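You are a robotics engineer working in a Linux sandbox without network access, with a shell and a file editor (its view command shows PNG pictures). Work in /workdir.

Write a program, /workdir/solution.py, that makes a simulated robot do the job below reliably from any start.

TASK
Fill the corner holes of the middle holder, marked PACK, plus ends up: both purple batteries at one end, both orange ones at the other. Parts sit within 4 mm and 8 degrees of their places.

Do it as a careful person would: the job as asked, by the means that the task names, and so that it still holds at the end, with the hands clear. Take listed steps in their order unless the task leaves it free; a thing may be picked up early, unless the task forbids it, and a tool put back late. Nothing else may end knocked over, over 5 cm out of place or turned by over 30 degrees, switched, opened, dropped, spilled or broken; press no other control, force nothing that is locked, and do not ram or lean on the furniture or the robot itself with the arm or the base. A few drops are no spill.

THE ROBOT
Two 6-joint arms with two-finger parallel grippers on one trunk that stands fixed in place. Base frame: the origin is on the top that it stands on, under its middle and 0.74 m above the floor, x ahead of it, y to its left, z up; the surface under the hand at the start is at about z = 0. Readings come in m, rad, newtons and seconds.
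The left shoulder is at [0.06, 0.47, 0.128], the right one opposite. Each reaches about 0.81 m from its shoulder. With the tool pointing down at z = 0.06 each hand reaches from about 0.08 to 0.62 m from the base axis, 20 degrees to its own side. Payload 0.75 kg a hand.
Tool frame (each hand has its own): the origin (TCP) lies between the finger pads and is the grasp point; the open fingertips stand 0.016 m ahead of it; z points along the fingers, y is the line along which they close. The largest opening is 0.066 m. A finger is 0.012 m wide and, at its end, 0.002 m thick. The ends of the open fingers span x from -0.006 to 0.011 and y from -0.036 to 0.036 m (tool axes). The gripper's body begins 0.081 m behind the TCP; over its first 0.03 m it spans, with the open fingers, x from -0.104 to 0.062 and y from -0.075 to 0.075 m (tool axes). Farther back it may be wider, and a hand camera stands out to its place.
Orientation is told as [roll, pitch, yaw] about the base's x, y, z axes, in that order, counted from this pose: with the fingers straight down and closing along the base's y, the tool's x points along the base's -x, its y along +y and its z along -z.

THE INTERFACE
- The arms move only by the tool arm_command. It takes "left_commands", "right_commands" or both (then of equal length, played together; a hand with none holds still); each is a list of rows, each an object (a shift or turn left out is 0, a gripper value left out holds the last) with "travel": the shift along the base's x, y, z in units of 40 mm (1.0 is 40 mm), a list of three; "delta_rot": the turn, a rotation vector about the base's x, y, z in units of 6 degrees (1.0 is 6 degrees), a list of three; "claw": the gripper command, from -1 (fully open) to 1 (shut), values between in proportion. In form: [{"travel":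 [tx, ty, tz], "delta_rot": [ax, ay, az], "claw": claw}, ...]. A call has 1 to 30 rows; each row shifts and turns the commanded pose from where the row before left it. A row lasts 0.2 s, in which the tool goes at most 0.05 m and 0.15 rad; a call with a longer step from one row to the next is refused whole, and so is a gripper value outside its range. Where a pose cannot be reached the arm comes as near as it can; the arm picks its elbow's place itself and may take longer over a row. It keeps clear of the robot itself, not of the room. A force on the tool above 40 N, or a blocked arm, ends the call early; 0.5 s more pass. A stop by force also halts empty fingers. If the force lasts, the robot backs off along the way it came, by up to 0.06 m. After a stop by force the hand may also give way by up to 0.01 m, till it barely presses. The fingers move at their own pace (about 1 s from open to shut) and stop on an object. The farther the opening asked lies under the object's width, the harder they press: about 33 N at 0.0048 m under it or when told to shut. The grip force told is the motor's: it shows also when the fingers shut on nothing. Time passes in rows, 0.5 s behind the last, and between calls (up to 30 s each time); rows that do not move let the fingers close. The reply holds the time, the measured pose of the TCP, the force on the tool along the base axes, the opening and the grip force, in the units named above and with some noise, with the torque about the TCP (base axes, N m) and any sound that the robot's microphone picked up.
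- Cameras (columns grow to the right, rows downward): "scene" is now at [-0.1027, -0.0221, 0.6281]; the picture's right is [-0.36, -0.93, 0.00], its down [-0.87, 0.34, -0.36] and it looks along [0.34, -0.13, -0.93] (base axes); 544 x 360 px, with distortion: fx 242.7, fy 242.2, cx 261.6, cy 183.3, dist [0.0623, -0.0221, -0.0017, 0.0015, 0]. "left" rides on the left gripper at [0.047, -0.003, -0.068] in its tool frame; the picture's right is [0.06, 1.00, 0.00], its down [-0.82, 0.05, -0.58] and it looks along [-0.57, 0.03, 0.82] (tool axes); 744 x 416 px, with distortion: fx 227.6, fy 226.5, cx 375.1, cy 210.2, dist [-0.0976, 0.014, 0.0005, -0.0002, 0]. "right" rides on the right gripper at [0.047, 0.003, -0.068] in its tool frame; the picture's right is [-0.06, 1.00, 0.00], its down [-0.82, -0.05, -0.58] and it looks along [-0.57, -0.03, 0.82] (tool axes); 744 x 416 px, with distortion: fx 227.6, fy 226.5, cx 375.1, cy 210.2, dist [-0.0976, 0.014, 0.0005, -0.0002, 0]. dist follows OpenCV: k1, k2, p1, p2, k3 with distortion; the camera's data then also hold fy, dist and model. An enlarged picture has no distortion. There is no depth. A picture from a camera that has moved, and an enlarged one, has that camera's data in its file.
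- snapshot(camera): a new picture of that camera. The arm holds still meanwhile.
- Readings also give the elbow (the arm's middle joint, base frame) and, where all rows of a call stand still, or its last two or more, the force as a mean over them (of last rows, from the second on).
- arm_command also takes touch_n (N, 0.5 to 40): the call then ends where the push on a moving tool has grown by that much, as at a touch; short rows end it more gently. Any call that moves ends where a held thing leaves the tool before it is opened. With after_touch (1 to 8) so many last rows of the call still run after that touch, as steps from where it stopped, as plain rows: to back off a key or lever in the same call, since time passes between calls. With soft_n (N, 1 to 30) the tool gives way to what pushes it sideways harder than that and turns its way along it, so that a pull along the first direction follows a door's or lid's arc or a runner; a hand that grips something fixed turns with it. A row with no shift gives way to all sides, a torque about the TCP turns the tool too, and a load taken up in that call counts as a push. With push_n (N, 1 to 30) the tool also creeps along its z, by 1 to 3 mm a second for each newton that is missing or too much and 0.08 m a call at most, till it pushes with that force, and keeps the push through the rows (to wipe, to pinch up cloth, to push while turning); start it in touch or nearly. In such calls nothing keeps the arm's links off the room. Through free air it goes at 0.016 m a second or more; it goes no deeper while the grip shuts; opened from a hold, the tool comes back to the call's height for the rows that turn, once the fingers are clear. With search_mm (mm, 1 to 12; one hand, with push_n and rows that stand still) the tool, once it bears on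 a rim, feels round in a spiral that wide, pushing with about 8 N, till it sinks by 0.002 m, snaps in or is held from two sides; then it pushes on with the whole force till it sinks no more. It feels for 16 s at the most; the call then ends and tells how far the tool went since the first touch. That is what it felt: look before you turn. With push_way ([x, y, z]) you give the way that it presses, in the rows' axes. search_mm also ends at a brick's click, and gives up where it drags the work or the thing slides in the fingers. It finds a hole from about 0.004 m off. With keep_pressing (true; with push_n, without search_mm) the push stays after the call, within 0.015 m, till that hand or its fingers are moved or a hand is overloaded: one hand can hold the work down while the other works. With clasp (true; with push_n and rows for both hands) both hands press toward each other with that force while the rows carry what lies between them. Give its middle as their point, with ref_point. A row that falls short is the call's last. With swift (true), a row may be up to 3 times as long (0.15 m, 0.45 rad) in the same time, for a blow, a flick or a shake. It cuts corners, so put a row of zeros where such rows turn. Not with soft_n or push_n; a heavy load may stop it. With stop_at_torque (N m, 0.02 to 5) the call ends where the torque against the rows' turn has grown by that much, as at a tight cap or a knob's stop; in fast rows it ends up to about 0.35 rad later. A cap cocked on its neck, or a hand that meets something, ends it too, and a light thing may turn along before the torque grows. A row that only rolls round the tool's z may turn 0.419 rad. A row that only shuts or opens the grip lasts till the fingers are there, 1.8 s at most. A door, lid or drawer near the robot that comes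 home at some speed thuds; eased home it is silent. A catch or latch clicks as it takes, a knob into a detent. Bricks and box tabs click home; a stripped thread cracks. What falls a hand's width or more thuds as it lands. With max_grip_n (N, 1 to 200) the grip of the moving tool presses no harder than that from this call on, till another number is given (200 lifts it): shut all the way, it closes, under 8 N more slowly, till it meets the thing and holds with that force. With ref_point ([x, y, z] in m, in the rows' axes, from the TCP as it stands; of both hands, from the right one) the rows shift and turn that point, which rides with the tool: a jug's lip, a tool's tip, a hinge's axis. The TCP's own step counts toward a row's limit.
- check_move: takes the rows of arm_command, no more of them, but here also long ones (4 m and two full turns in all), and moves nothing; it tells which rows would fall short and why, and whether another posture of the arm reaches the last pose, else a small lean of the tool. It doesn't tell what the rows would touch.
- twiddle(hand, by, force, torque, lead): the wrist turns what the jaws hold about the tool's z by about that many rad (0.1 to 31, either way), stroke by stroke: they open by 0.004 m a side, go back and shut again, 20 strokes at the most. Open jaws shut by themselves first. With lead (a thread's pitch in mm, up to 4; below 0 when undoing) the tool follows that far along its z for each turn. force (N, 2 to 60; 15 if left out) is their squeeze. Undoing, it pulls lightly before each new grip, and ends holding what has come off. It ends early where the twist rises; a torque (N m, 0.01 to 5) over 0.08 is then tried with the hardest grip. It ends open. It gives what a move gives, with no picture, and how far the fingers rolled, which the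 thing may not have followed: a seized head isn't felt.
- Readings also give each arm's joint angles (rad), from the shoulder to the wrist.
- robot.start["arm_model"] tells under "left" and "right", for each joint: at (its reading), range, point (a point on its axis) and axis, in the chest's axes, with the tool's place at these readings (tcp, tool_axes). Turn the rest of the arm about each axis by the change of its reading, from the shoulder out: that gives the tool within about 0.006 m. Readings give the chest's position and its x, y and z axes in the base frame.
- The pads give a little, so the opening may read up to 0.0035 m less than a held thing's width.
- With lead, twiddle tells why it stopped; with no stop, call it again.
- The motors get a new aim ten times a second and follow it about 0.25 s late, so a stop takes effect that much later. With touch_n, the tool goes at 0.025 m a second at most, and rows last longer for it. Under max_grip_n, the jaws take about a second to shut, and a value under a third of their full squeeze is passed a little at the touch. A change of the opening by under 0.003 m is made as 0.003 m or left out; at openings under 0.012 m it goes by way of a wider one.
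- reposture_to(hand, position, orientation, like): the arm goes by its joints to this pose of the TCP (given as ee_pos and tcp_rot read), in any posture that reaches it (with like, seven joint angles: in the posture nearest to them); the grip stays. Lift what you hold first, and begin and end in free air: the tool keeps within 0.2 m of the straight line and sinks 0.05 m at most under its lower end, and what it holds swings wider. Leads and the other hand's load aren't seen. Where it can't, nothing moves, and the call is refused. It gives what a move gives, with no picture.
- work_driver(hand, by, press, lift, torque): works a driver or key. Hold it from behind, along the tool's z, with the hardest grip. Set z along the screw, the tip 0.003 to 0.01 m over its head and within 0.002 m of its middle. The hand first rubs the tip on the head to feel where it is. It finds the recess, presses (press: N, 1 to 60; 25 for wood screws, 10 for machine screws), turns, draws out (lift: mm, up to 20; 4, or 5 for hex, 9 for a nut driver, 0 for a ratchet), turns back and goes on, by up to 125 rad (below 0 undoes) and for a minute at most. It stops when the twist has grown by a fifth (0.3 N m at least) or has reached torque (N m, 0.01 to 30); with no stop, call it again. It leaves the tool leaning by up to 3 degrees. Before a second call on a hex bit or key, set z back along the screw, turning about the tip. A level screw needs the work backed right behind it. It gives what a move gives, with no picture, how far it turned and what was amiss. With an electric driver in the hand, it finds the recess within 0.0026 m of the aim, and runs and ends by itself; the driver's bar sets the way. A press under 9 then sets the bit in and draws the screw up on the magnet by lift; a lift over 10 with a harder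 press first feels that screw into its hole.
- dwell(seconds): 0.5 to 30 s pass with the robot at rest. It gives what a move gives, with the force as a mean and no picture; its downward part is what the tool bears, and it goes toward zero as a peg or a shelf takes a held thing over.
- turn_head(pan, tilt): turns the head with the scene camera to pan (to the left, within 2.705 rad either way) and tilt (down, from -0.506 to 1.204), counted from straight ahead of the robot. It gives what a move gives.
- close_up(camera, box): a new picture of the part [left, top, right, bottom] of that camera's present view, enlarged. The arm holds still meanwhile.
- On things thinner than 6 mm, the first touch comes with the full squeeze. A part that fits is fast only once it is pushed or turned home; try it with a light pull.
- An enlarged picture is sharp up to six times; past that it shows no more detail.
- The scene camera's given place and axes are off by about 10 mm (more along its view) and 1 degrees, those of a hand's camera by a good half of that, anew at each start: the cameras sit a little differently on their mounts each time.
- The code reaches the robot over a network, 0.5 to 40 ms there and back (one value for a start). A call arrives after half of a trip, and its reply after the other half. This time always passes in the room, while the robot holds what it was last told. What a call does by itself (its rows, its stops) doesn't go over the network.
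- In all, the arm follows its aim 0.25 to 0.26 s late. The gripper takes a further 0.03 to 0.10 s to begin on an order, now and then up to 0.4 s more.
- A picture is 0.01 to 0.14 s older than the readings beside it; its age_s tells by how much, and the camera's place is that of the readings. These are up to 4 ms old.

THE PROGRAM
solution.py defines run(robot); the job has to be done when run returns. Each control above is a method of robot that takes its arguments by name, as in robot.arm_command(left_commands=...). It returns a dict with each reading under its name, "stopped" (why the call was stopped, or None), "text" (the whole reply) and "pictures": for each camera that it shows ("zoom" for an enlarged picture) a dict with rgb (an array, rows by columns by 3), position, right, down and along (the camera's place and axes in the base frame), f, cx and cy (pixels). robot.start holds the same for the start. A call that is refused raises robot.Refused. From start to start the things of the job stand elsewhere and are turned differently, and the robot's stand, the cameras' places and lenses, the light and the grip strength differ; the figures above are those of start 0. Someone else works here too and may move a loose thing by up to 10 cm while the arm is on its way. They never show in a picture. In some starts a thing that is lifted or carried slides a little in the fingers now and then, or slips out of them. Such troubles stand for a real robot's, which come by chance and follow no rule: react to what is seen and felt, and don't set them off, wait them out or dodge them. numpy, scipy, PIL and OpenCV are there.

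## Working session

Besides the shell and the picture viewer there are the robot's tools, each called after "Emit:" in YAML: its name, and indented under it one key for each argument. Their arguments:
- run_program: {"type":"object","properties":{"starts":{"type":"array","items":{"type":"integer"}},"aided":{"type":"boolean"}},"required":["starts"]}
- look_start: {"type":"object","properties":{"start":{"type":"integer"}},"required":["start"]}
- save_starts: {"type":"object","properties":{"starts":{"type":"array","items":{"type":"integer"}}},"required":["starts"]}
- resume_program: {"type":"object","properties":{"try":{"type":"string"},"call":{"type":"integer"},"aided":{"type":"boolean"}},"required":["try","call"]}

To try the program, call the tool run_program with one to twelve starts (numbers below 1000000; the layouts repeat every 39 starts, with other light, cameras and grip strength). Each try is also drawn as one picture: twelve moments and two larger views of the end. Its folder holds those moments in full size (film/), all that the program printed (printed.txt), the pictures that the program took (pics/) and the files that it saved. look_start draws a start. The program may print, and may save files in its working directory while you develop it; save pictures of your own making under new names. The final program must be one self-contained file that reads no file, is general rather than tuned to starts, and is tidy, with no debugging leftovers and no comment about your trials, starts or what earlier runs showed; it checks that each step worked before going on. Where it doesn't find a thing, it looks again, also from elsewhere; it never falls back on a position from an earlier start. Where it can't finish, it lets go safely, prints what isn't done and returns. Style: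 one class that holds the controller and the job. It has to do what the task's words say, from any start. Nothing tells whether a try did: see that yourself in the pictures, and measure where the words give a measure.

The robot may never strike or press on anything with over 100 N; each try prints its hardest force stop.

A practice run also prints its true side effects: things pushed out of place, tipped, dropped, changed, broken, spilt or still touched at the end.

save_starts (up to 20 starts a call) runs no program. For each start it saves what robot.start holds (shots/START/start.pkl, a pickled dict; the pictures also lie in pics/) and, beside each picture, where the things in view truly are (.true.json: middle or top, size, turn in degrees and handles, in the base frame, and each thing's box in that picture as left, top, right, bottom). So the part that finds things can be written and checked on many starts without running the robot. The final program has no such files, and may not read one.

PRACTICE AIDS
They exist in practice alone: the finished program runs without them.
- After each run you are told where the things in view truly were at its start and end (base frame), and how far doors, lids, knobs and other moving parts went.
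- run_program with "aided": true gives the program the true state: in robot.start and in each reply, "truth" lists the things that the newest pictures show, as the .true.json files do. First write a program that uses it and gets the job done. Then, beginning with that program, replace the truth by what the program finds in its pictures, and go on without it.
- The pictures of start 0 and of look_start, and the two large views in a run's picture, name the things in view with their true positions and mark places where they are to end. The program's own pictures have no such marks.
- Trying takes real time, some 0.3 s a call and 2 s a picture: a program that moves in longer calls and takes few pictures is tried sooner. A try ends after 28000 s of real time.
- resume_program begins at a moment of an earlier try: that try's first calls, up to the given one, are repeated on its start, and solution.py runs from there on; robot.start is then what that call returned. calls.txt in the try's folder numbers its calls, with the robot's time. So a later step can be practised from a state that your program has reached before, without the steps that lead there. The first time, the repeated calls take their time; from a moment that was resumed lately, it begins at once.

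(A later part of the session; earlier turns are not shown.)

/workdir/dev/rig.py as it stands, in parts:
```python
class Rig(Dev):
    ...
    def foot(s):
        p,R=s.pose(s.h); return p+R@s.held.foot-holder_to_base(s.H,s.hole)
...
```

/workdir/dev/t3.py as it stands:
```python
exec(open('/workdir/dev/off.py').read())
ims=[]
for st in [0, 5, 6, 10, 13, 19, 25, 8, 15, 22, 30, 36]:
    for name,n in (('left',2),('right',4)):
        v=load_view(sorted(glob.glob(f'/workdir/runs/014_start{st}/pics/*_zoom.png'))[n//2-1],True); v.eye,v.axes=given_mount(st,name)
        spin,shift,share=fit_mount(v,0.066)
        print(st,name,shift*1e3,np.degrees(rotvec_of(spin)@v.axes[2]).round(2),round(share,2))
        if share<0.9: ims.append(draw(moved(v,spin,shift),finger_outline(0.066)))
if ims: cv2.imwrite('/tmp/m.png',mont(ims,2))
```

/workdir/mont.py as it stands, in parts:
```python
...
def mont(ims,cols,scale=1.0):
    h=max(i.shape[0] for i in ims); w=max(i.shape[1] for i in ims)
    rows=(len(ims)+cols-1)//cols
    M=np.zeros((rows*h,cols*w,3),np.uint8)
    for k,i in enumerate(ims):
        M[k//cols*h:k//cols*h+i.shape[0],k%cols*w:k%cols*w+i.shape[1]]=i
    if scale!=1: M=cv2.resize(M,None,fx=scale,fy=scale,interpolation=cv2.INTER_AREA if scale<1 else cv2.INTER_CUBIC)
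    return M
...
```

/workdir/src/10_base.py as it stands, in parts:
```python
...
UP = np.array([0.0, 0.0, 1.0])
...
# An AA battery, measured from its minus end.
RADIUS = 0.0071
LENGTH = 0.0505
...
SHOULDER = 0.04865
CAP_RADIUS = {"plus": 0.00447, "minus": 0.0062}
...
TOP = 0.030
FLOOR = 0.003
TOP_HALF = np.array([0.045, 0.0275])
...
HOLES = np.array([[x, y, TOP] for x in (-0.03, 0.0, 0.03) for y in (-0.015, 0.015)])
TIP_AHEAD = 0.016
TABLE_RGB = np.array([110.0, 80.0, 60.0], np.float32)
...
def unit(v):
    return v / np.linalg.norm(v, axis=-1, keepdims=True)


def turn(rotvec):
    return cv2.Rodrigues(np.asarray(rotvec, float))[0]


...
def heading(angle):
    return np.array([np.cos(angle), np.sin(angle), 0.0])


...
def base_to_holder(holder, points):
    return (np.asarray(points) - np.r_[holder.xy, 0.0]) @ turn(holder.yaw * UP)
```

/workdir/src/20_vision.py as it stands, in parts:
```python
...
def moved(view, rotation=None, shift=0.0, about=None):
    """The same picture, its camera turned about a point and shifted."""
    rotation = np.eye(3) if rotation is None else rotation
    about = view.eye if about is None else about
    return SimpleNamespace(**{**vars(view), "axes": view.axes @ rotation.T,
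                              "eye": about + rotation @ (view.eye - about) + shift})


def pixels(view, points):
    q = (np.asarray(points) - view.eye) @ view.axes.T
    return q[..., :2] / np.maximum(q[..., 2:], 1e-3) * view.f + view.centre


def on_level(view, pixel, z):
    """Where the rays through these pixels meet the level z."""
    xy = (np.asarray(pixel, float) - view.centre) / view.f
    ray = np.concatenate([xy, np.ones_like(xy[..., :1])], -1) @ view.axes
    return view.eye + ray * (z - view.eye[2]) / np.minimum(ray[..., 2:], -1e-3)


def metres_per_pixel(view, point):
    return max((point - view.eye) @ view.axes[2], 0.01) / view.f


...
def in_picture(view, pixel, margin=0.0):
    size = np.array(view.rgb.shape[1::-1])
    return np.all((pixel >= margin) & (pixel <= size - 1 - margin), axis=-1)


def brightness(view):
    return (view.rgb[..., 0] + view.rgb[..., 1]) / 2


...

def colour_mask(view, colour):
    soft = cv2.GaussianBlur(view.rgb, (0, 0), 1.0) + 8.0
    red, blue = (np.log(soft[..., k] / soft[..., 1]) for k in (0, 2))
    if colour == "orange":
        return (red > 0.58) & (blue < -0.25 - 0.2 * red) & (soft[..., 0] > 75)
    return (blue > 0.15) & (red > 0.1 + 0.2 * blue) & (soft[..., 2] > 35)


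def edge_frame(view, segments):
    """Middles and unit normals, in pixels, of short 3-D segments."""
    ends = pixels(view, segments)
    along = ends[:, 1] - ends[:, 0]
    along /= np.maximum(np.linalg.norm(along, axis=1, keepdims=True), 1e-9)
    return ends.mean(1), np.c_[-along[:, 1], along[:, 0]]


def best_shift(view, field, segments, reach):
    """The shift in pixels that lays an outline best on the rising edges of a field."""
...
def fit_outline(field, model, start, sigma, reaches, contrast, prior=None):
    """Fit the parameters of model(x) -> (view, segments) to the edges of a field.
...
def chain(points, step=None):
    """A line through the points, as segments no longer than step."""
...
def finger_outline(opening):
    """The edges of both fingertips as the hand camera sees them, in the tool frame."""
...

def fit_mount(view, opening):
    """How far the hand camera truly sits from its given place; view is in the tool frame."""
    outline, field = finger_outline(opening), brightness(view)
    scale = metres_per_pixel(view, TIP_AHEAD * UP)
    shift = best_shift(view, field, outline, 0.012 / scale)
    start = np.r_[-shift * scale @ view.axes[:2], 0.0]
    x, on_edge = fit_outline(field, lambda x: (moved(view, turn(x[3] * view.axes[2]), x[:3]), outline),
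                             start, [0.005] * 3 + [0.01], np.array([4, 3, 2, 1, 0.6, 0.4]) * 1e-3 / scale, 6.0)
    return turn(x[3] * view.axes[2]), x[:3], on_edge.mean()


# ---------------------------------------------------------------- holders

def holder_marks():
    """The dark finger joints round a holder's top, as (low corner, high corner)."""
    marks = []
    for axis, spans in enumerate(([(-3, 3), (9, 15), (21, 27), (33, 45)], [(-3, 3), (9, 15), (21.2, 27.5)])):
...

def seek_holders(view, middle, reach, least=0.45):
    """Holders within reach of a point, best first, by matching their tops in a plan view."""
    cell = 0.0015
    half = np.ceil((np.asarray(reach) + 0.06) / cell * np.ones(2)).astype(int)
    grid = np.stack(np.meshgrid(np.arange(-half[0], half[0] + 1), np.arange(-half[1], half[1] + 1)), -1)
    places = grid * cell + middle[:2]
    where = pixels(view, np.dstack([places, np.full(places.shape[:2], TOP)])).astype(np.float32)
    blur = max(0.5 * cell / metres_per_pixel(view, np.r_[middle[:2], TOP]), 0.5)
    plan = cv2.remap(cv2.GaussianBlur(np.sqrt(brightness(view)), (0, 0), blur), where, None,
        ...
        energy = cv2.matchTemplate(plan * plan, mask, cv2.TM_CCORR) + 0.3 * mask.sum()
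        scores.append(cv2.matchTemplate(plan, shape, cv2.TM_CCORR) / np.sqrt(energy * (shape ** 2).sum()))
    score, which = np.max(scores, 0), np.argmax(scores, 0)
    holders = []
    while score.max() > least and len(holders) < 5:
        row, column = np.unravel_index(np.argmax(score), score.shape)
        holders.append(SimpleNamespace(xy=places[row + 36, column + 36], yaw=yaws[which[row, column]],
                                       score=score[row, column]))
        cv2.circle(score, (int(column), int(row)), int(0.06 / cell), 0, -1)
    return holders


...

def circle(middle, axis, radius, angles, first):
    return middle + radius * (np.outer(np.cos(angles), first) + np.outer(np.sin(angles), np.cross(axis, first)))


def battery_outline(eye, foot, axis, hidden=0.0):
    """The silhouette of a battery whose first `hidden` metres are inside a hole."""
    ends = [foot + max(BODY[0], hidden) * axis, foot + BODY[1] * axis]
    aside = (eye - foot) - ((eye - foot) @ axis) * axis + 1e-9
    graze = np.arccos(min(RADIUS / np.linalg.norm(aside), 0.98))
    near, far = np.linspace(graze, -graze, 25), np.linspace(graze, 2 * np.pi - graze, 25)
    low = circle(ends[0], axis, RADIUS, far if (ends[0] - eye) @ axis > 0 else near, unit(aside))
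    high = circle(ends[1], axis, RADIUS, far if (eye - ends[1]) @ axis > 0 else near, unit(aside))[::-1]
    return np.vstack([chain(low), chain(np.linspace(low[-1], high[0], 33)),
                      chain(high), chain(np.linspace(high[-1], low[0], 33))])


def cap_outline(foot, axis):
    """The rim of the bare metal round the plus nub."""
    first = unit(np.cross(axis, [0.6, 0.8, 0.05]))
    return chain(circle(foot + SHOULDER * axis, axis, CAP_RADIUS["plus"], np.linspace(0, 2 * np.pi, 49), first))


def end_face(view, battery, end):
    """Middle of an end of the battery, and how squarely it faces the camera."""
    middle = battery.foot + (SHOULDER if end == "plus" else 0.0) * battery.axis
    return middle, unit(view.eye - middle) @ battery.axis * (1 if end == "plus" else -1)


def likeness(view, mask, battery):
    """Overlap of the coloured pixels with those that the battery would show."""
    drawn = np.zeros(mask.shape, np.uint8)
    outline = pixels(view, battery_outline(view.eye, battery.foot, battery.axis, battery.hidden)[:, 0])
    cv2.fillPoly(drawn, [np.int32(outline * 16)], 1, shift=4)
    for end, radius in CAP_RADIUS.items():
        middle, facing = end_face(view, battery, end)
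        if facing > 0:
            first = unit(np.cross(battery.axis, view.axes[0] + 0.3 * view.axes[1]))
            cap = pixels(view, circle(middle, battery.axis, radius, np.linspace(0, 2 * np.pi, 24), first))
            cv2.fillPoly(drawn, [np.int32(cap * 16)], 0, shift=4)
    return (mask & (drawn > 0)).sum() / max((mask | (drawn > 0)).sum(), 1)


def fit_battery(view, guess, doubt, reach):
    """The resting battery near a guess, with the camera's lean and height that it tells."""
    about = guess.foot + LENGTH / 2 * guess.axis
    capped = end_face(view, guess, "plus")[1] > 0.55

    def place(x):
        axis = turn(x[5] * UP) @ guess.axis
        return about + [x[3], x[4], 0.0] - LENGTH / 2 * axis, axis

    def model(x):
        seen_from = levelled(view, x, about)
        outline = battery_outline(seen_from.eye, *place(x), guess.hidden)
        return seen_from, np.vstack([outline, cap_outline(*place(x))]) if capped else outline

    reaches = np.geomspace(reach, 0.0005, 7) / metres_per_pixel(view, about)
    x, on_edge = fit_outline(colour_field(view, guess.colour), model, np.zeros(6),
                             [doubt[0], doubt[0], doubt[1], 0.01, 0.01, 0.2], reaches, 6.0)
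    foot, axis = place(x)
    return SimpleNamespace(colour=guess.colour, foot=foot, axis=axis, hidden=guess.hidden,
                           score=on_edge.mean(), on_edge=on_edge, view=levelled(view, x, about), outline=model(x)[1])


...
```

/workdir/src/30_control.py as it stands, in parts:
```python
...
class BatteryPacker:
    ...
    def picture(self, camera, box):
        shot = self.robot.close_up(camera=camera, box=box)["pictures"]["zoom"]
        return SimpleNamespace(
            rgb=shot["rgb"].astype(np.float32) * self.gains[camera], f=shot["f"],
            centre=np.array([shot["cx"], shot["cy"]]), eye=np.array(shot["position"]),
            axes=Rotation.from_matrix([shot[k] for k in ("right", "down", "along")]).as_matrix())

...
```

View /tmp/m.png

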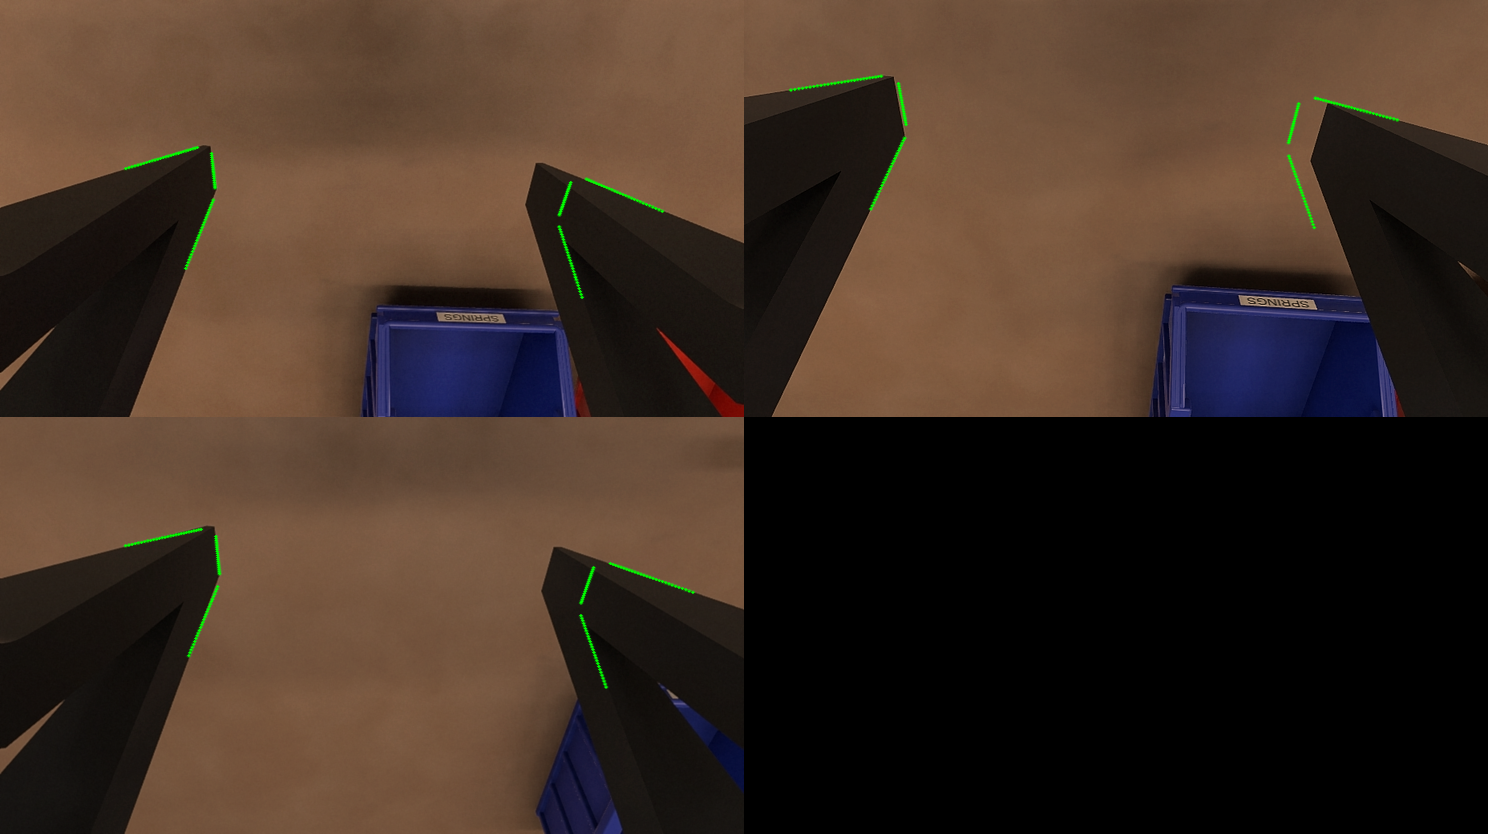

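```bash
cd /workdir; python3 - <<'E'
import re
p='src/20_vision.py'; s=open(p).read()
a=s.index('def fit_mount'); b=s.index('# ---------------------------------------------------------------- holders')
s=s[:a]+'''def fit_mount(view, opening):
    """How far the hand camera truly sits from its given place; view is in the tool frame."""
    outline, field = finger_outline(opening), brightness(view)
    fits = []
    for ahead in np.linspace(-0.02, 0.02, 5):
        tried = moved(view, shift=ahead * view.axes[2])
        scale = metres_per_pixel(tried, TIP_AHEAD * UP)
        shift = best_shift(tried, field, outline, 0.02 / scale)
        fits.append(fit_outline(field, lambda x: (moved(view, turn(x[3] * view.axes[2]), x[:3]), outline),
                                np.r_[np.r_[-shift * scale, ahead] @ view.axes, 0.0], [0.005] * 3 + [0.01],
                                np.array([4, 3, 2, 1, 0.6, 0.4]) * 1e-3 / scale, 6.0))
    x, on_edge = max(fits, key=lambda fit: fit[1].mean())
    return turn(x[3] * view.axes[2]), x[:3], on_edge.mean()


'''+s[b:]
s=s.replace('''def brightness(view):''','''def plan_view(tiles, low, high, cell):
    """Pictures from one place, joined into one that looks straight down on a part of the table."""
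    eye, size = tiles[0].eye, np.int32((high - low) / cell)[::-1]
    plan = SimpleNamespace(eye=eye, f=eye[2] / cell, centre=((high - eye[:2]) / cell)[::-1],
                           axes=np.array([[0.0, -1.0, 0.0], [-1.0, 0.0, 0.0], [0.0, 0.0, -1.0]]),
                           rgb=np.zeros((size[1], size[0], 3), np.float32))
    table = on_level(plan, np.stack(np.meshgrid(np.arange(size[0]), np.arange(size[1])), -1), 0.0)
    for tile in tiles:
        where = pixels(tile, table).astype(np.float32)
        shown = in_picture(tile, where, 1.0)
        plan.rgb[shown] = cv2.remap(tile.rgb, where, None, cv2.INTER_LINEAR)[shown]
    return plan


def brightness(view):''')
open(p,'w').write(s)
E
python3 dev/t3.py | awk '{print $NF}' | tr '\n' ' '
cat > dev/t4.py <<'E'
exec(open('/workdir/dev/off.py').read())
STARTS=[0, 5, 6, 10, 13, 19, 25, 8, 15, 22, 30, 36]
def plan_of(st):
    tiles,truth=pickle.load(open(f'/workdir/runs/014_start{st}/tiles.pkl','rb'))
    tiles=[SimpleNamespace(**t) for t in tiles]
    for t in tiles: t.rgb=t.rgb.astype(np.float32)
    v=plan_view(tiles,np.array([-0.1,-0.58]),np.array([0.55,0.58]),0.0009)
    v.rgb*=TABLE_RGB/np.median(v.rgb[150:-150:3,300:-300:3].reshape(-1,3),axis=0)
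    return v,truth
if __name__=='__main__':
    ims=[]
    for st in (0,5,19,36):
        v,truth=plan_of(st); im=np.clip(v.rgb[...,::-1],0,255).astype(np.uint8).copy()
        for c,col in (('orange',(0,255,255)),('purple',(0,255,0))):
            cs,_=cv2.findContours(colour_mask(v,c).astype(np.uint8),cv2.RETR_LIST,cv2.CHAIN_APPROX_NONE); cv2.drawContours(im,cs,-1,col,1)
        ims.append(im)
    cv2.imwrite('/tmp/m.png',mont(ims,2,0.75))
E
python3 dev/t4.py
```

```text
1.0 0.99 1.0 1.0 1.0 1.0 1.0 1.0 1.0 1.0 0.99 1.0 0.99 1.0 1.0 0.99 1.0 1.0 0.96 1.0 0.99 1.0 0.99 1.0 
```

View /tmp/m.png

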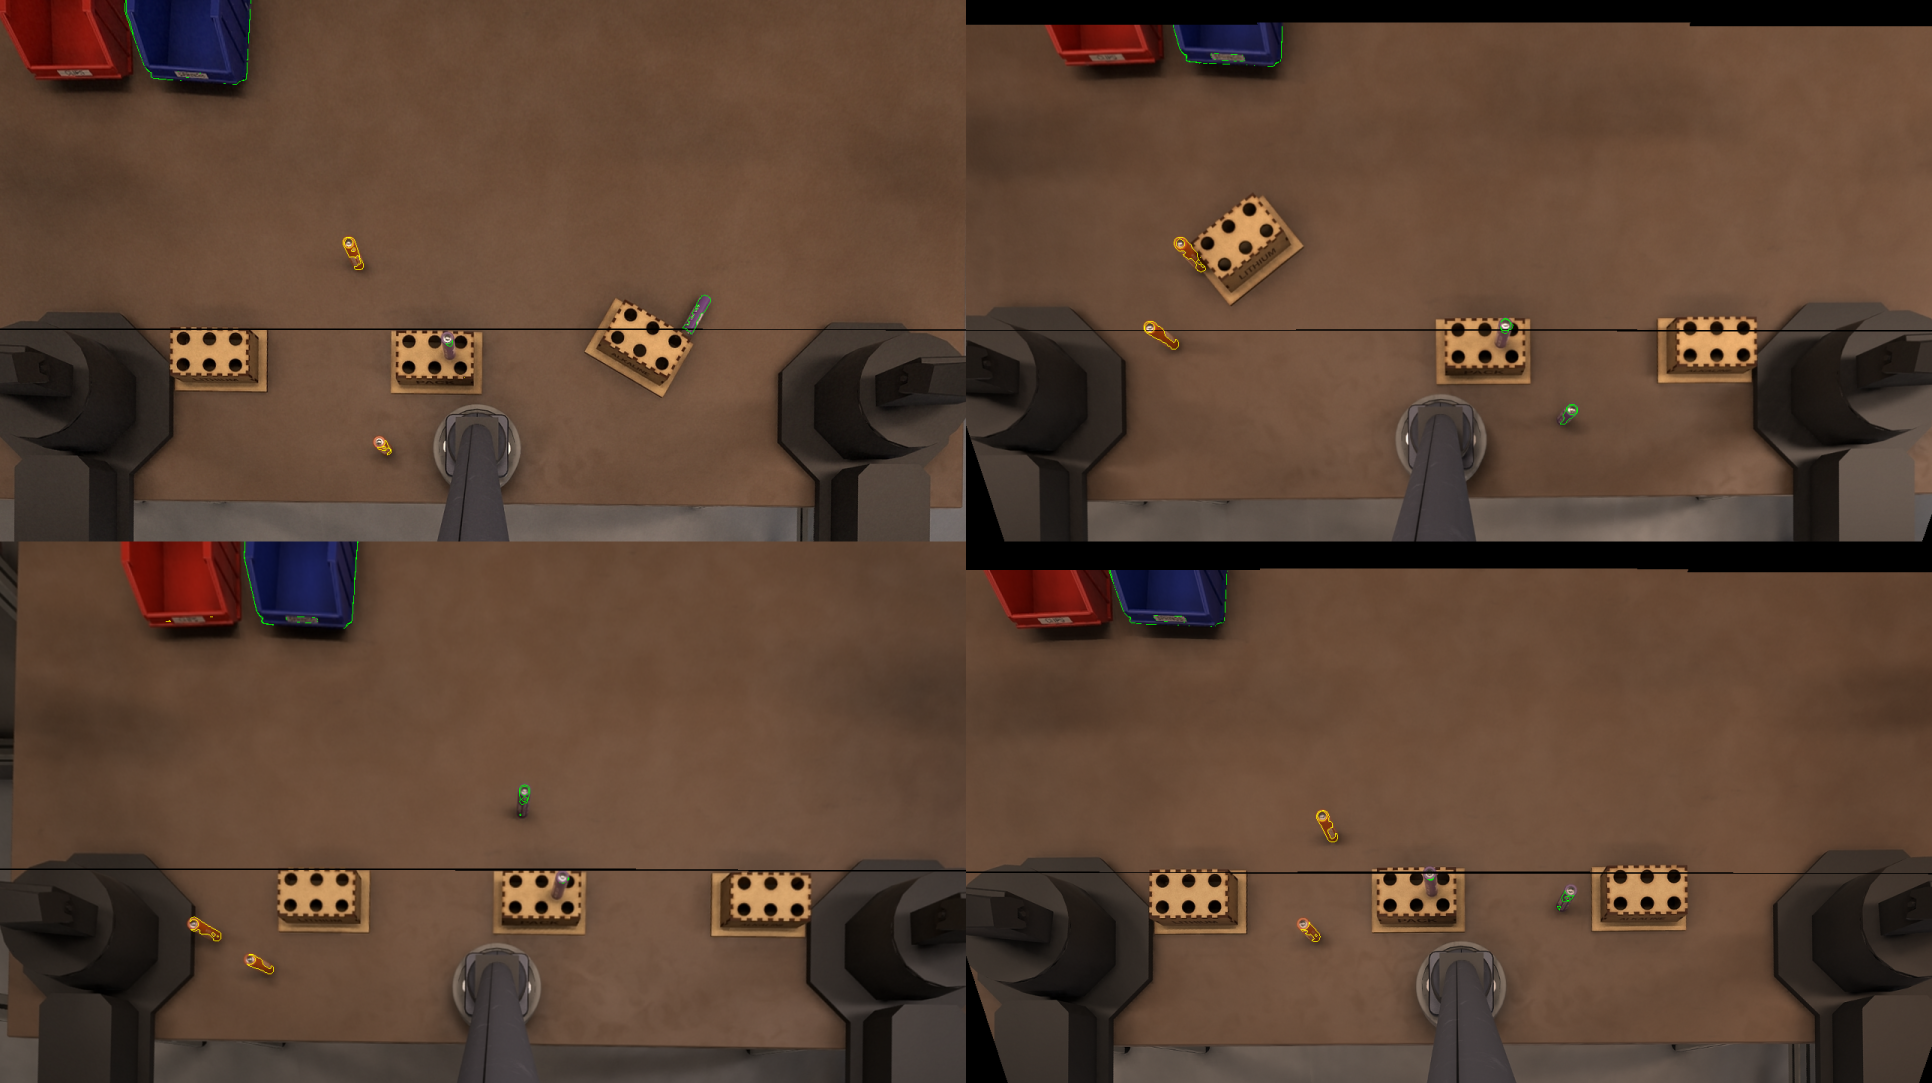

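```bash
cd /workdir; cat > dev/t5.py <<'E'
exec(open('/workdir/dev/t4.py').read().split("if __name__")[0])
ims=[];S=np.zeros((600,900,3),np.uint8)
for st in STARTS:
    v,truth=plan_of(st)
    soft=cv2.GaussianBlur(v.rgb,(0,0),1.0)+8
    r,b=(np.log(soft[...,k]/soft[...,1]) for k in (0,2))
    x=np.int32((r+0.5)*400).clip(0,899); y=np.int32((0.8-b)*350).clip(0,599)
    S[y,x]=np.clip(v.rgb[...,::-1]*1.5+20,0,255)
    for t in truth:
        if 'battery' in t['name']:
            q=np.int32(pixels(v,np.array(t['centre']))); ims.append(cv2.resize(np.clip(v.rgb[q[1]-40:q[1]+40,q[0]-40:q[0]+40,::-1]*1.3,0,255).astype(np.uint8),None,fx=1.5,fy=1.5))
for g in np.arange(-0.4,1.7,0.2): cv2.putText(S,f'{g:.1f}',(int((g+.5)*400)-10,595),0,.4,(255,255,255)); cv2.line(S,(int((g+.5)*400),0),(int((g+.5)*400),585),(70,70,70))
for g in np.arange(-0.8,0.8,0.2): cv2.putText(S,f'{g:.1f}',(0,int((.8-g)*350)),0,.4,(255,255,255)); cv2.line(S,(30,int((.8-g)*350)),(899,int((.8-g)*350)),(70,70,70))
M=mont(ims,12); out=np.zeros((M.shape[0]+600,M.shape[1],3),np.uint8); out[:M.shape[0]]=M; out[M.shape[0]:,:900]=S
cv2.imwrite('/tmp/m.png',out)
E
python3 dev/t5.py
```

```text
(no output)
```

View /tmp/m.png

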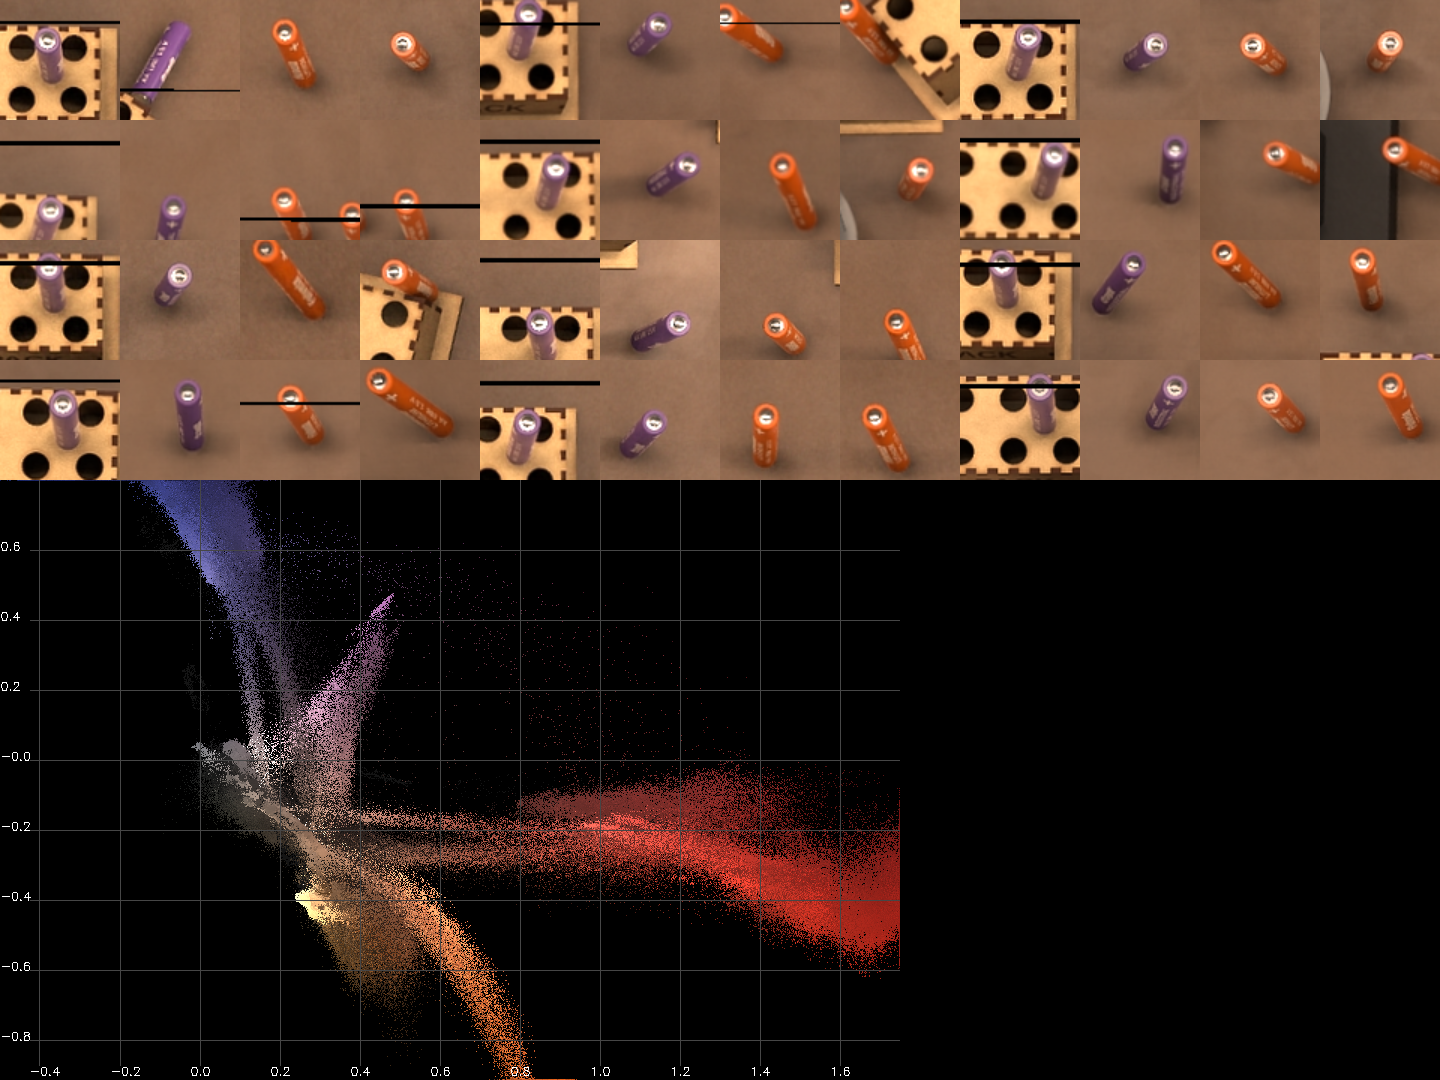

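```bash
cd /workdir; python3 - <<'E'
p='src/20_vision.py'; s=open(p).read()
a=s.index('def colour_mask'); b=s.index('def edge_frame')
s=s[:a]+'''def chroma(view):
    """The softened red channel, and the logarithms of red and blue over green."""
    soft = cv2.GaussianBlur(view.rgb, (0, 0), 1.0) + 8.0
    return soft[..., 0], np.log(soft[..., 0] / soft[..., 1]), np.log(soft[..., 2] / soft[..., 1])


def colour_mask(view, colour):
    level, red, blue = chroma(view)
    if colour == "orange":
        return (red > np.where(level > 115, 0.5, 0.62)) & (blue < -0.1 - 0.45 * red) & (level > 45)
    return (blue > np.maximum(-0.08, 0.24 - red)) & (red > 0.2 + 0.3 * blue) & (red < 0.7) & (level > 30)


'''+s[b:]
a=s.index('def likeness'); b=s.index('def fit_battery')
s=s[:a]+'''def silhouette(view, battery, corner, size):
    """Which pixels in a square part of the picture would show the battery's colour."""
    drawn = np.zeros((size, size), np.float32)

    def fill(points, value):
        cv2.fillPoly(drawn, [np.int32((pixels(view, points) - corner) * 16)], value, shift=4)

    fill(battery_outline(view.eye, battery.foot, battery.axis, battery.hidden)[:, 0], 1.0)
    for end, radius in CAP_RADIUS.items():
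        middle, facing = end_face(view, battery, end)
        if facing > 0:
            fill(ring(middle, battery.axis, radius), 0.0)
    return drawn


def resting_poses(view, pixel, colour):
    """The ways in which a battery whose middle shows at this pixel may rest."""
    middle = on_level(view, pixel, (TOP + FLOOR + LENGTH) / 2)
    yield new_battery(colour, np.r_[middle[:2], FLOOR], UP, TOP - FLOOR)
    for level in (0.0, TOP):
        for axis in [UP] + [heading(angle) for angle in np.radians(np.arange(0, 180, 10))]:
            middle = on_level(view, pixel, level + (LENGTH / 2 if axis is UP else RADIUS))
            yield new_battery(colour, middle - LENGTH / 2 * axis, axis)


def is_borne(battery, holders):
    """Whether the table or the holders would bear the battery where it is."""
    places = [base_to_holder(holder, middle_of(battery))[:2] for holder in holders]
    if battery.hidden:
        return any(np.linalg.norm(place - HOLES[:, :2], axis=1).min() < 0.007 for place in places)
    return any(np.all(abs(place) < TOP_HALF) for place in places) == (battery.foot[2] > TOP / 2)


def find_batteries(view, holders):
    """The resting batteries whose silhouettes best explain the coloured patches of a picture."""
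    found = []
    for colour in COLOURS:
        mask = cv2.morphologyEx(np.uint8(colour_mask(view, colour)), cv2.MORPH_CLOSE, np.ones((3, 3)))
        mask = np.float32(cv2.morphologyEx(mask, cv2.MORPH_OPEN, np.ones((3, 3))))
        for _ in range(8):
            count, labels, stats, centres = cv2.connectedComponentsWithStats(np.uint8(mask))
            if count < 2:
                break
            patch = 1 + np.argmax(stats[1:, cv2.CC_STAT_AREA])
            pixel = centres[patch]
            half = int(min(0.05 / metres_per_pixel(view, on_level(view, pixel, 0.04)), 300))
            corner, slide = np.int32(pixel) - half, half // 2
            around = cv2.warpAffine(2 * mask - 1, np.c_[np.eye(2), slide - corner], (2 * (half + slide),) * 2,
                                    borderValue=-0.3)
            best = None
            for battery in resting_poses(view, pixel, colour):
                shape = silhouette(view, battery, corner, 2 * half)
                _, gain, _, at = cv2.minMaxLoc(cv2.matchTemplate(around + 0.3, shape, cv2.TM_CCORR))
                shift, middle = np.array(at) - slide, middle_of(battery)
                battery.foot = battery.foot + on_level(view, pixels(view, middle) + shift, middle[2]) - middle
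                battery.score = (gain / max(shape.sum(), 1.0) + 0.7) / 2
                gain *= 1.0 if is_borne(battery, holders) else 0.8
                if best is None or gain > best[0]:
                    best = gain, battery, shape, corner + shift
            _, battery, shape, corner = best
            if battery.score > 0.55 and stats[patch, cv2.CC_STAT_AREA] < 4 * shape.sum():
                found.append(battery)
                spent = cv2.dilate(shape, np.ones((half // 6 * 2 + 1,) * 2))
                mask[cv2.warpAffine(spent, np.c_[np.eye(2), corner], mask.shape[::-1]) > 0] = 0
            else:
                mask[labels == patch] = 0
    return found


'''+s[b:]
s=s.replace('''def circle(middle''','''def new_battery(colour, foot, axis, hidden=0.0, **more):
    """A battery: the middle of its minus end, the way to its plus end, and its length within a hole."""
    return SimpleNamespace(colour=colour, foot=foot, axis=axis, hidden=hidden, **more)


def middle_of(battery):
    return battery.foot + LENGTH / 2 * battery.axis


def circle(middle''')
s=s.replace('''def battery_outline(''','''def ring(middle, axis, radius):
    return circle(middle, axis, radius, np.linspace(0, 2 * np.pi, 49), unit(np.cross(axis, [0.5, 0.6, 0.62])))


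def battery_outline(''')
s=s.replace('''    first = unit(np.cross(axis, [0.6, 0.8, 0.05]))
    return chain(circle(foot + SHOULDER * axis, axis, CAP_RADIUS["plus"], np.linspace(0, 2 * np.pi, 49), first))''','''    return chain(ring(foot + SHOULDER * axis, axis, CAP_RADIUS["plus"]))''')
s=s.replace('shown = in_picture(tile, where, 1.0)','shown = in_picture(tile, where, -1.0)').replace('cv2.remap(tile.rgb, where, None, cv2.INTER_LINEAR)[shown]','cv2.remap(tile.rgb, where, None, cv2.INTER_LINEAR, borderMode=cv2.BORDER_REPLICATE)[shown]')
open(p,'w').write(s)
p='src/10_base.py'; s=open(p).read()
s=s.replace('RADIUS = 0.0071','COLOURS = ("purple", "orange")\nRADIUS = 0.0071')
open(p,'w').write(s)
E
cat > dev/t6.py <<'E'
exec(open('/workdir/dev/t4.py').read().split("if __name__")[0])
import time
for st in STARTS:
    v,truth=plan_of(st); t0=time.time()
    H=seek_holders(v,np.array([0.2,0]),np.array([0.28,0.5])); t1=time.time()
    B=find_batteries(v,H)
    print(st,[(h.xy.round(2).tolist(),round(np.degrees(h.yaw)),round(float(h.score),2)) for h in H],round(t1-t0,1),round(time.time()-t1,1))
    s=''
    for b in B:
        T=min([t for t in truth if t['name']==b.colour+' battery'],key=lambda t:np.linalg.norm(t['centre']-middle_of(b)))
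        s+=f"  {b.colour[0]} {((middle_of(b)-T['centre'])*1e3).round().astype(int)} {'S' if b.axis[2]>.5 else 'L'}{'h' if b.hidden else ''} {b.score:.2f}"
    print(s)
E
python3 dev/t6.py
```

```text
0 [([0.13, -0.19], 60, 0.91), ([0.12, 0.31], 90, 0.9), ([0.11, 0.06], 90, 0.86)] 0.2 0.3
  p [-2 12  0] L 0.91  p [ 3  7 -1] S 0.56  o [4 4 0] S 0.77
5 [([0.13, -0.3], 90, 0.86), ([0.25, 0.24], 126, 0.81), ([0.13, -0.04], 90, 0.8), ([0.29, 0.2], 126, 0.46)] 0.2 0.4
  p [15  7  0] S 0.95  p [18  9 -1] S 0.67  o [21 21 -3] S 0.86  o [16 20  0] S 0.82
6 [([0.11, 0.21], 90, 0.89), ([0.12, -0.31], 90, 0.89), ([0.12, -0.05], 90, 0.82)] 0.2 0.3
  p [ 6 -2  0] S 0.80  p [ 16  -5 -28] Sh 0.80  o [ 4 -1  0] S 0.59
10 [([0.09, 0.21], 90, 0.89), ([0.08, -0.29], 90, 0.85), ([0.09, -0.04], 90, 0.81)] 0.2 0.3
  p [-27   7   0] S 0.87  p [-14   5 -28] Sh 0.76  o [-21   5   0] S 0.83  o [-21   4   0] S 0.71
13 [([0.1, 0.2], 90, 0.89), ([0.11, -0.32], 90, 0.86), ([0.11, -0.06], 90, 0.81)] 0.2 0.4
  p [ 3 -7  0] S 0.92  p [  9  -9 -28] Sh 0.78  o [-6 -6  0] S 0.84
19 [([0.12, 0.19], 90, 0.88), ([0.11, -0.33], 90, 0.86), ([0.12, -0.07], 90, 0.82)] 0.3 0.4
  p [  7 -18   0] S 0.84  p [ 17 -20 -28] Sh 0.64  o [ 11 -21   0] S 0.77  o [ 10 -18   0] S 0.66
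25 [([0.12, -0.2], 90, 0.9), ([0.02, 0.27], 78, 0.89), ([0.12, 0.06], 90, 0.86), ([0.03, 0.33], 78, 0.47)] 0.3 0.3
  p [10  5 -1] S 0.57  p [9 5 0] S 0.82  o [14  7  0] S 0.79  o [11  6  0] Sh 0.83
8 [([0.09, -0.21], 90, 0.9), ([0.09, 0.3], 90, 0.87), ([0.09, 0.05], 90, 0.86)] 0.2 0.3
  p [-18   1   0] S 0.83  p [-10   1 -28] Sh 0.79  o [-23  -3   0] S 0.79  o [-18  -2   0] S 0.75
15 [([0.12, -0.2], 90, 0.9), ([0.12, 0.32], 90, 0.89), ([0.12, 0.06], 90, 0.85)] 0.3 0.3
  p [10 13  0] S 0.86  p [ 23  11 -28] Sh 0.74  o [16  9  0] S 0.79  o [12  8  0] S 0.61
22 [([0.12, 0.32], 90, 0.86), ([0.11, -0.22], 90, 0.85), ([0.11, 0.05], 90, 0.83), ([0.11, 0.11], 90, 0.45)] 0.2 0.3
  p [ 4 -4  0] S 0.91  p [ 1 -2 -1] S 0.59  o [11  6  0] S 0.83  o [-9 -8 30] S 0.66
30 [([0.1, 0.22], 90, 0.9), ([0.1, -0.3], 90, 0.88), ([0.1, -0.04], 90, 0.84)] 0.2 0.3
  p [-8 11  0] S 0.85  p [  1   7 -28] Sh 0.77  o [-10   8   0] S 0.84  o [-9  9  0] S 0.88
36 [([0.12, 0.3], 90, 0.89), ([0.12, -0.22], 90, 0.87), ([0.12, 0.04], 90, 0.86)] 0.2 0.3
  p [ 10 -14   0] S 0.89  p [ 10 -12  -1] S 0.65  o [  8 -11   0] S 0.79  o [  7 -11   0] S 0.70
```

```bash
cd /workdir; cat > dev/t7.py <<'E'
exec(open('/workdir/dev/t4.py').read().split("if __name__")[0])
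ims=[]
for st in STARTS[:8]:
    v,truth=plan_of(st)
    H=seek_holders(v,np.array([0.2,0]),np.array([0.28,0.5]))
    P=min(H[:3],key=lambda h:abs(h.xy[1])); off=np.r_[P.xy-[0.11,truth[0]['centre'][1]+0.018],0]
    for t in truth:
        if 'battery' in t['name']:
            q=np.int32(pixels(v,np.array(t['centre'])+off)); sl=(slice(q[1]-32,q[1]+32),slice(q[0]-32,q[0]+32))
            m=np.float32(colour_mask(v,t['name'].split()[0]))[sl]
            im=np.hstack([np.clip(v.rgb[sl][...,::-1]*1.3,0,255),np.dstack([m*255]*3)]).astype(np.uint8)
            ims.append(cv2.resize(im,None,fx=2.5,fy=2.5))
cv2.imwrite('/tmp/m.png',mont(ims,4))
E
python3 dev/t7.py
```

```text
(no output)
```

View /tmp/m.png

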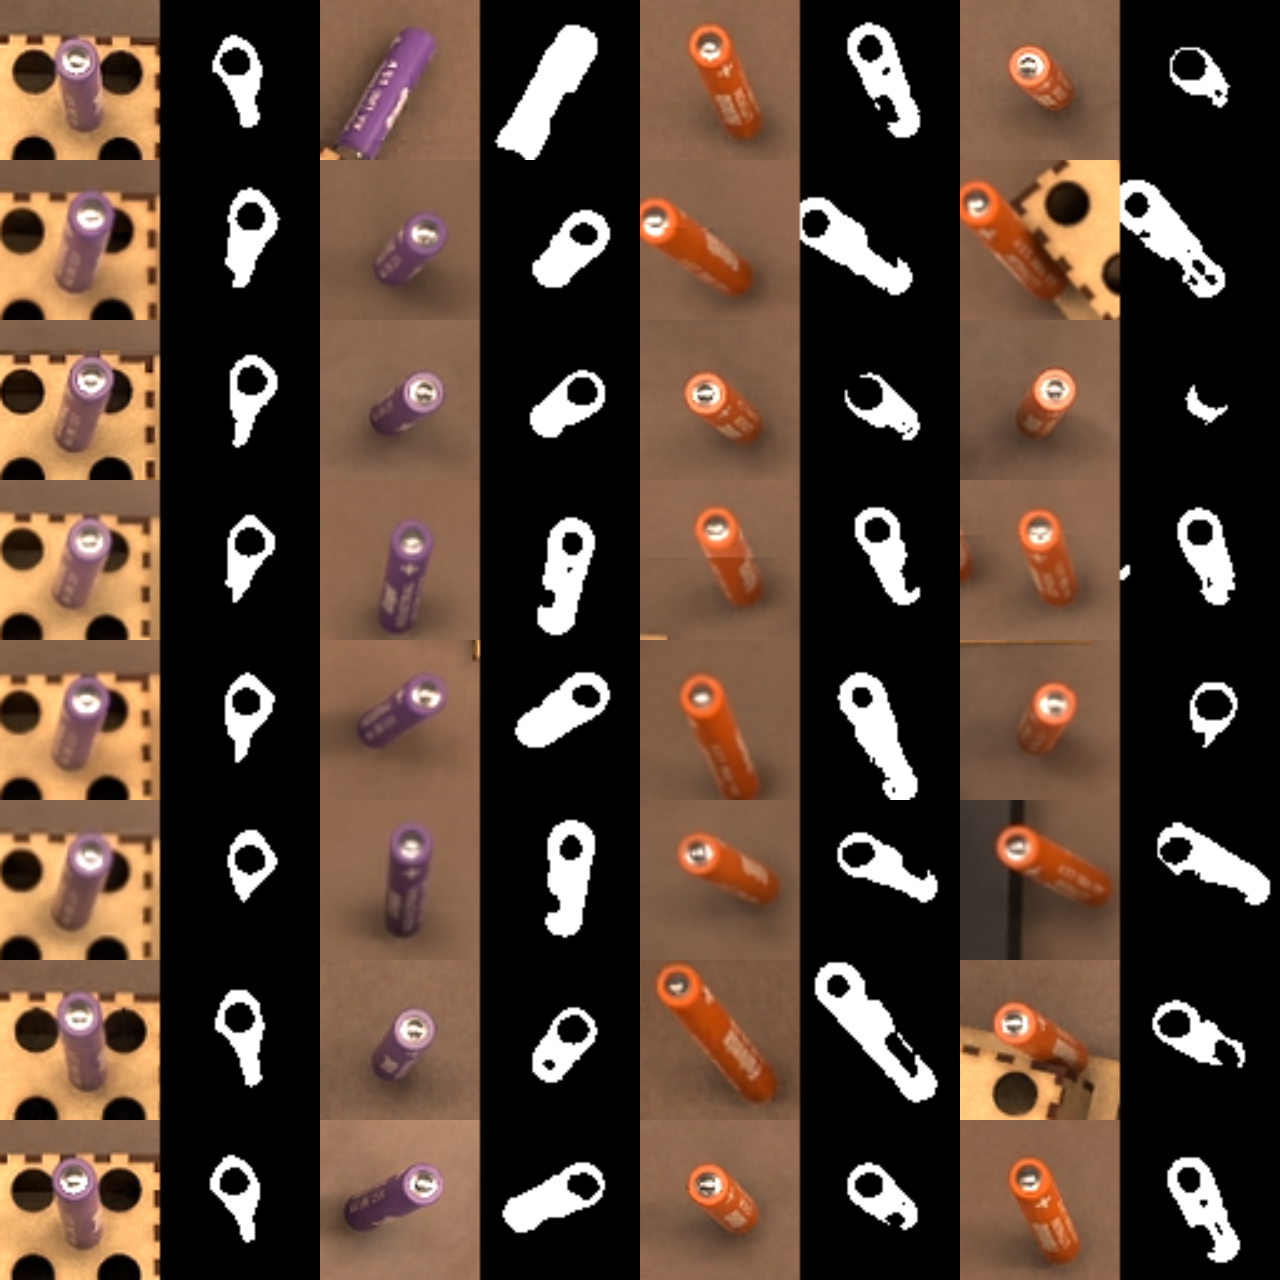

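```bash
cd /workdir; python3 - <<'E'
p='src/20_vision.py'; s=open(p).read()
a=s.index('def colour_mask'); b=s.index('def edge_frame')
s=s[:a]+'''def colour_mask(view, colour):
    """The pixels of a battery's colour, without the fringes of red and blue things."""
    level, red, blue = chroma(view)
    if colour == "orange":
        mask = (red > 0.62) | ((red > 0.38) & (red + blue > -0.06) & (level > 85))
        mask &= blue < -0.15
    else:
        mask = (red + blue > 0.14) & (red > 0.19) & (blue > -0.22) & (red < 0.7)
    foreign = np.uint8((blue - red > 0.2) | ((red > 0.85) & (red + blue > 0.6)))
    foreign = cv2.dilate(cv2.morphologyEx(foreign, cv2.MORPH_OPEN, np.ones((5, 5))), np.ones((21, 21)))
    return mask & (level > 35) & (foreign == 0)


'''+s[b:]
s=s.replace('def seek_holders(view, middle, reach, least=0.45)','def seek_holders(view, middle, reach, least=0.5)').replace('int(0.06 / cell), 0, -1)','int(0.07 / cell), 0, -1)')
open(p,'w').write(s)
E
python3 dev/t6.py | grep -v '\[(\['; python3 dev/t7.py
```

```text
  p [-1 13  0] L 0.97  p [ 4  6 -1] S 0.77  o [4 4 0] S 0.99  o [7 6 0] S 0.96
  p [16  7  0] S 1.00  p [18  9 -1] S 0.88  o [20 22 -3] S 0.98  o [15 19  0] S 0.96
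  p [ 5 -2  0] S 1.00  p [ 6 -1 -1] S 0.79  o [ 4 -1  0] S 0.96  o [ 6 -2  0] S 0.84
  p [-27   7   0] S 1.00  p [-23   8  -1] S 0.79  o [-21   5   0] S 0.98  o [-21   5   0] S 0.99
  p [ 3 -7  0] S 1.00  p [ 0 -6 -1] S 0.76  o [  4  -3 -18] L 0.92  o [ 1 -9  0] S 0.89
  p [  6 -18   0] S 0.99  p [  7 -15  -1] S 0.68  o [ 12 -20   0] S 0.98  o [ 10 -18   0] S 0.96
  p [11  5 -1] S 0.79  p [9 5 0] S 1.00  o [14  7  0] S 1.00  o [13  8 -3] S 0.84
  p [-18   1   0] S 0.95  p [-19  -1  -1] S 0.77  o [-22  -3   0] S 1.00  o [-19  -3   0] S 1.00
  p [10 13  0] S 0.99  p [13  9 -1] S 0.72  o [16  9  0] S 0.97  o [13  9  0] S 0.91
  p [ 4 -5  0] S 1.00  p [ 2 -2 -1] S 0.80  o [11  6  0] S 0.99  o [3 0 0] S 0.97
  p [-8 11  0] S 1.00  p [-7  9 -1] S 0.80  o [-9  8  0] S 0.98  o [-9  9  0] S 0.99
  p [ 10 -14   0] S 1.00  p [ 10 -11  -1] S 0.86  o [  9 -11   0] S 0.99  o [  7 -12   0] S 0.99
```

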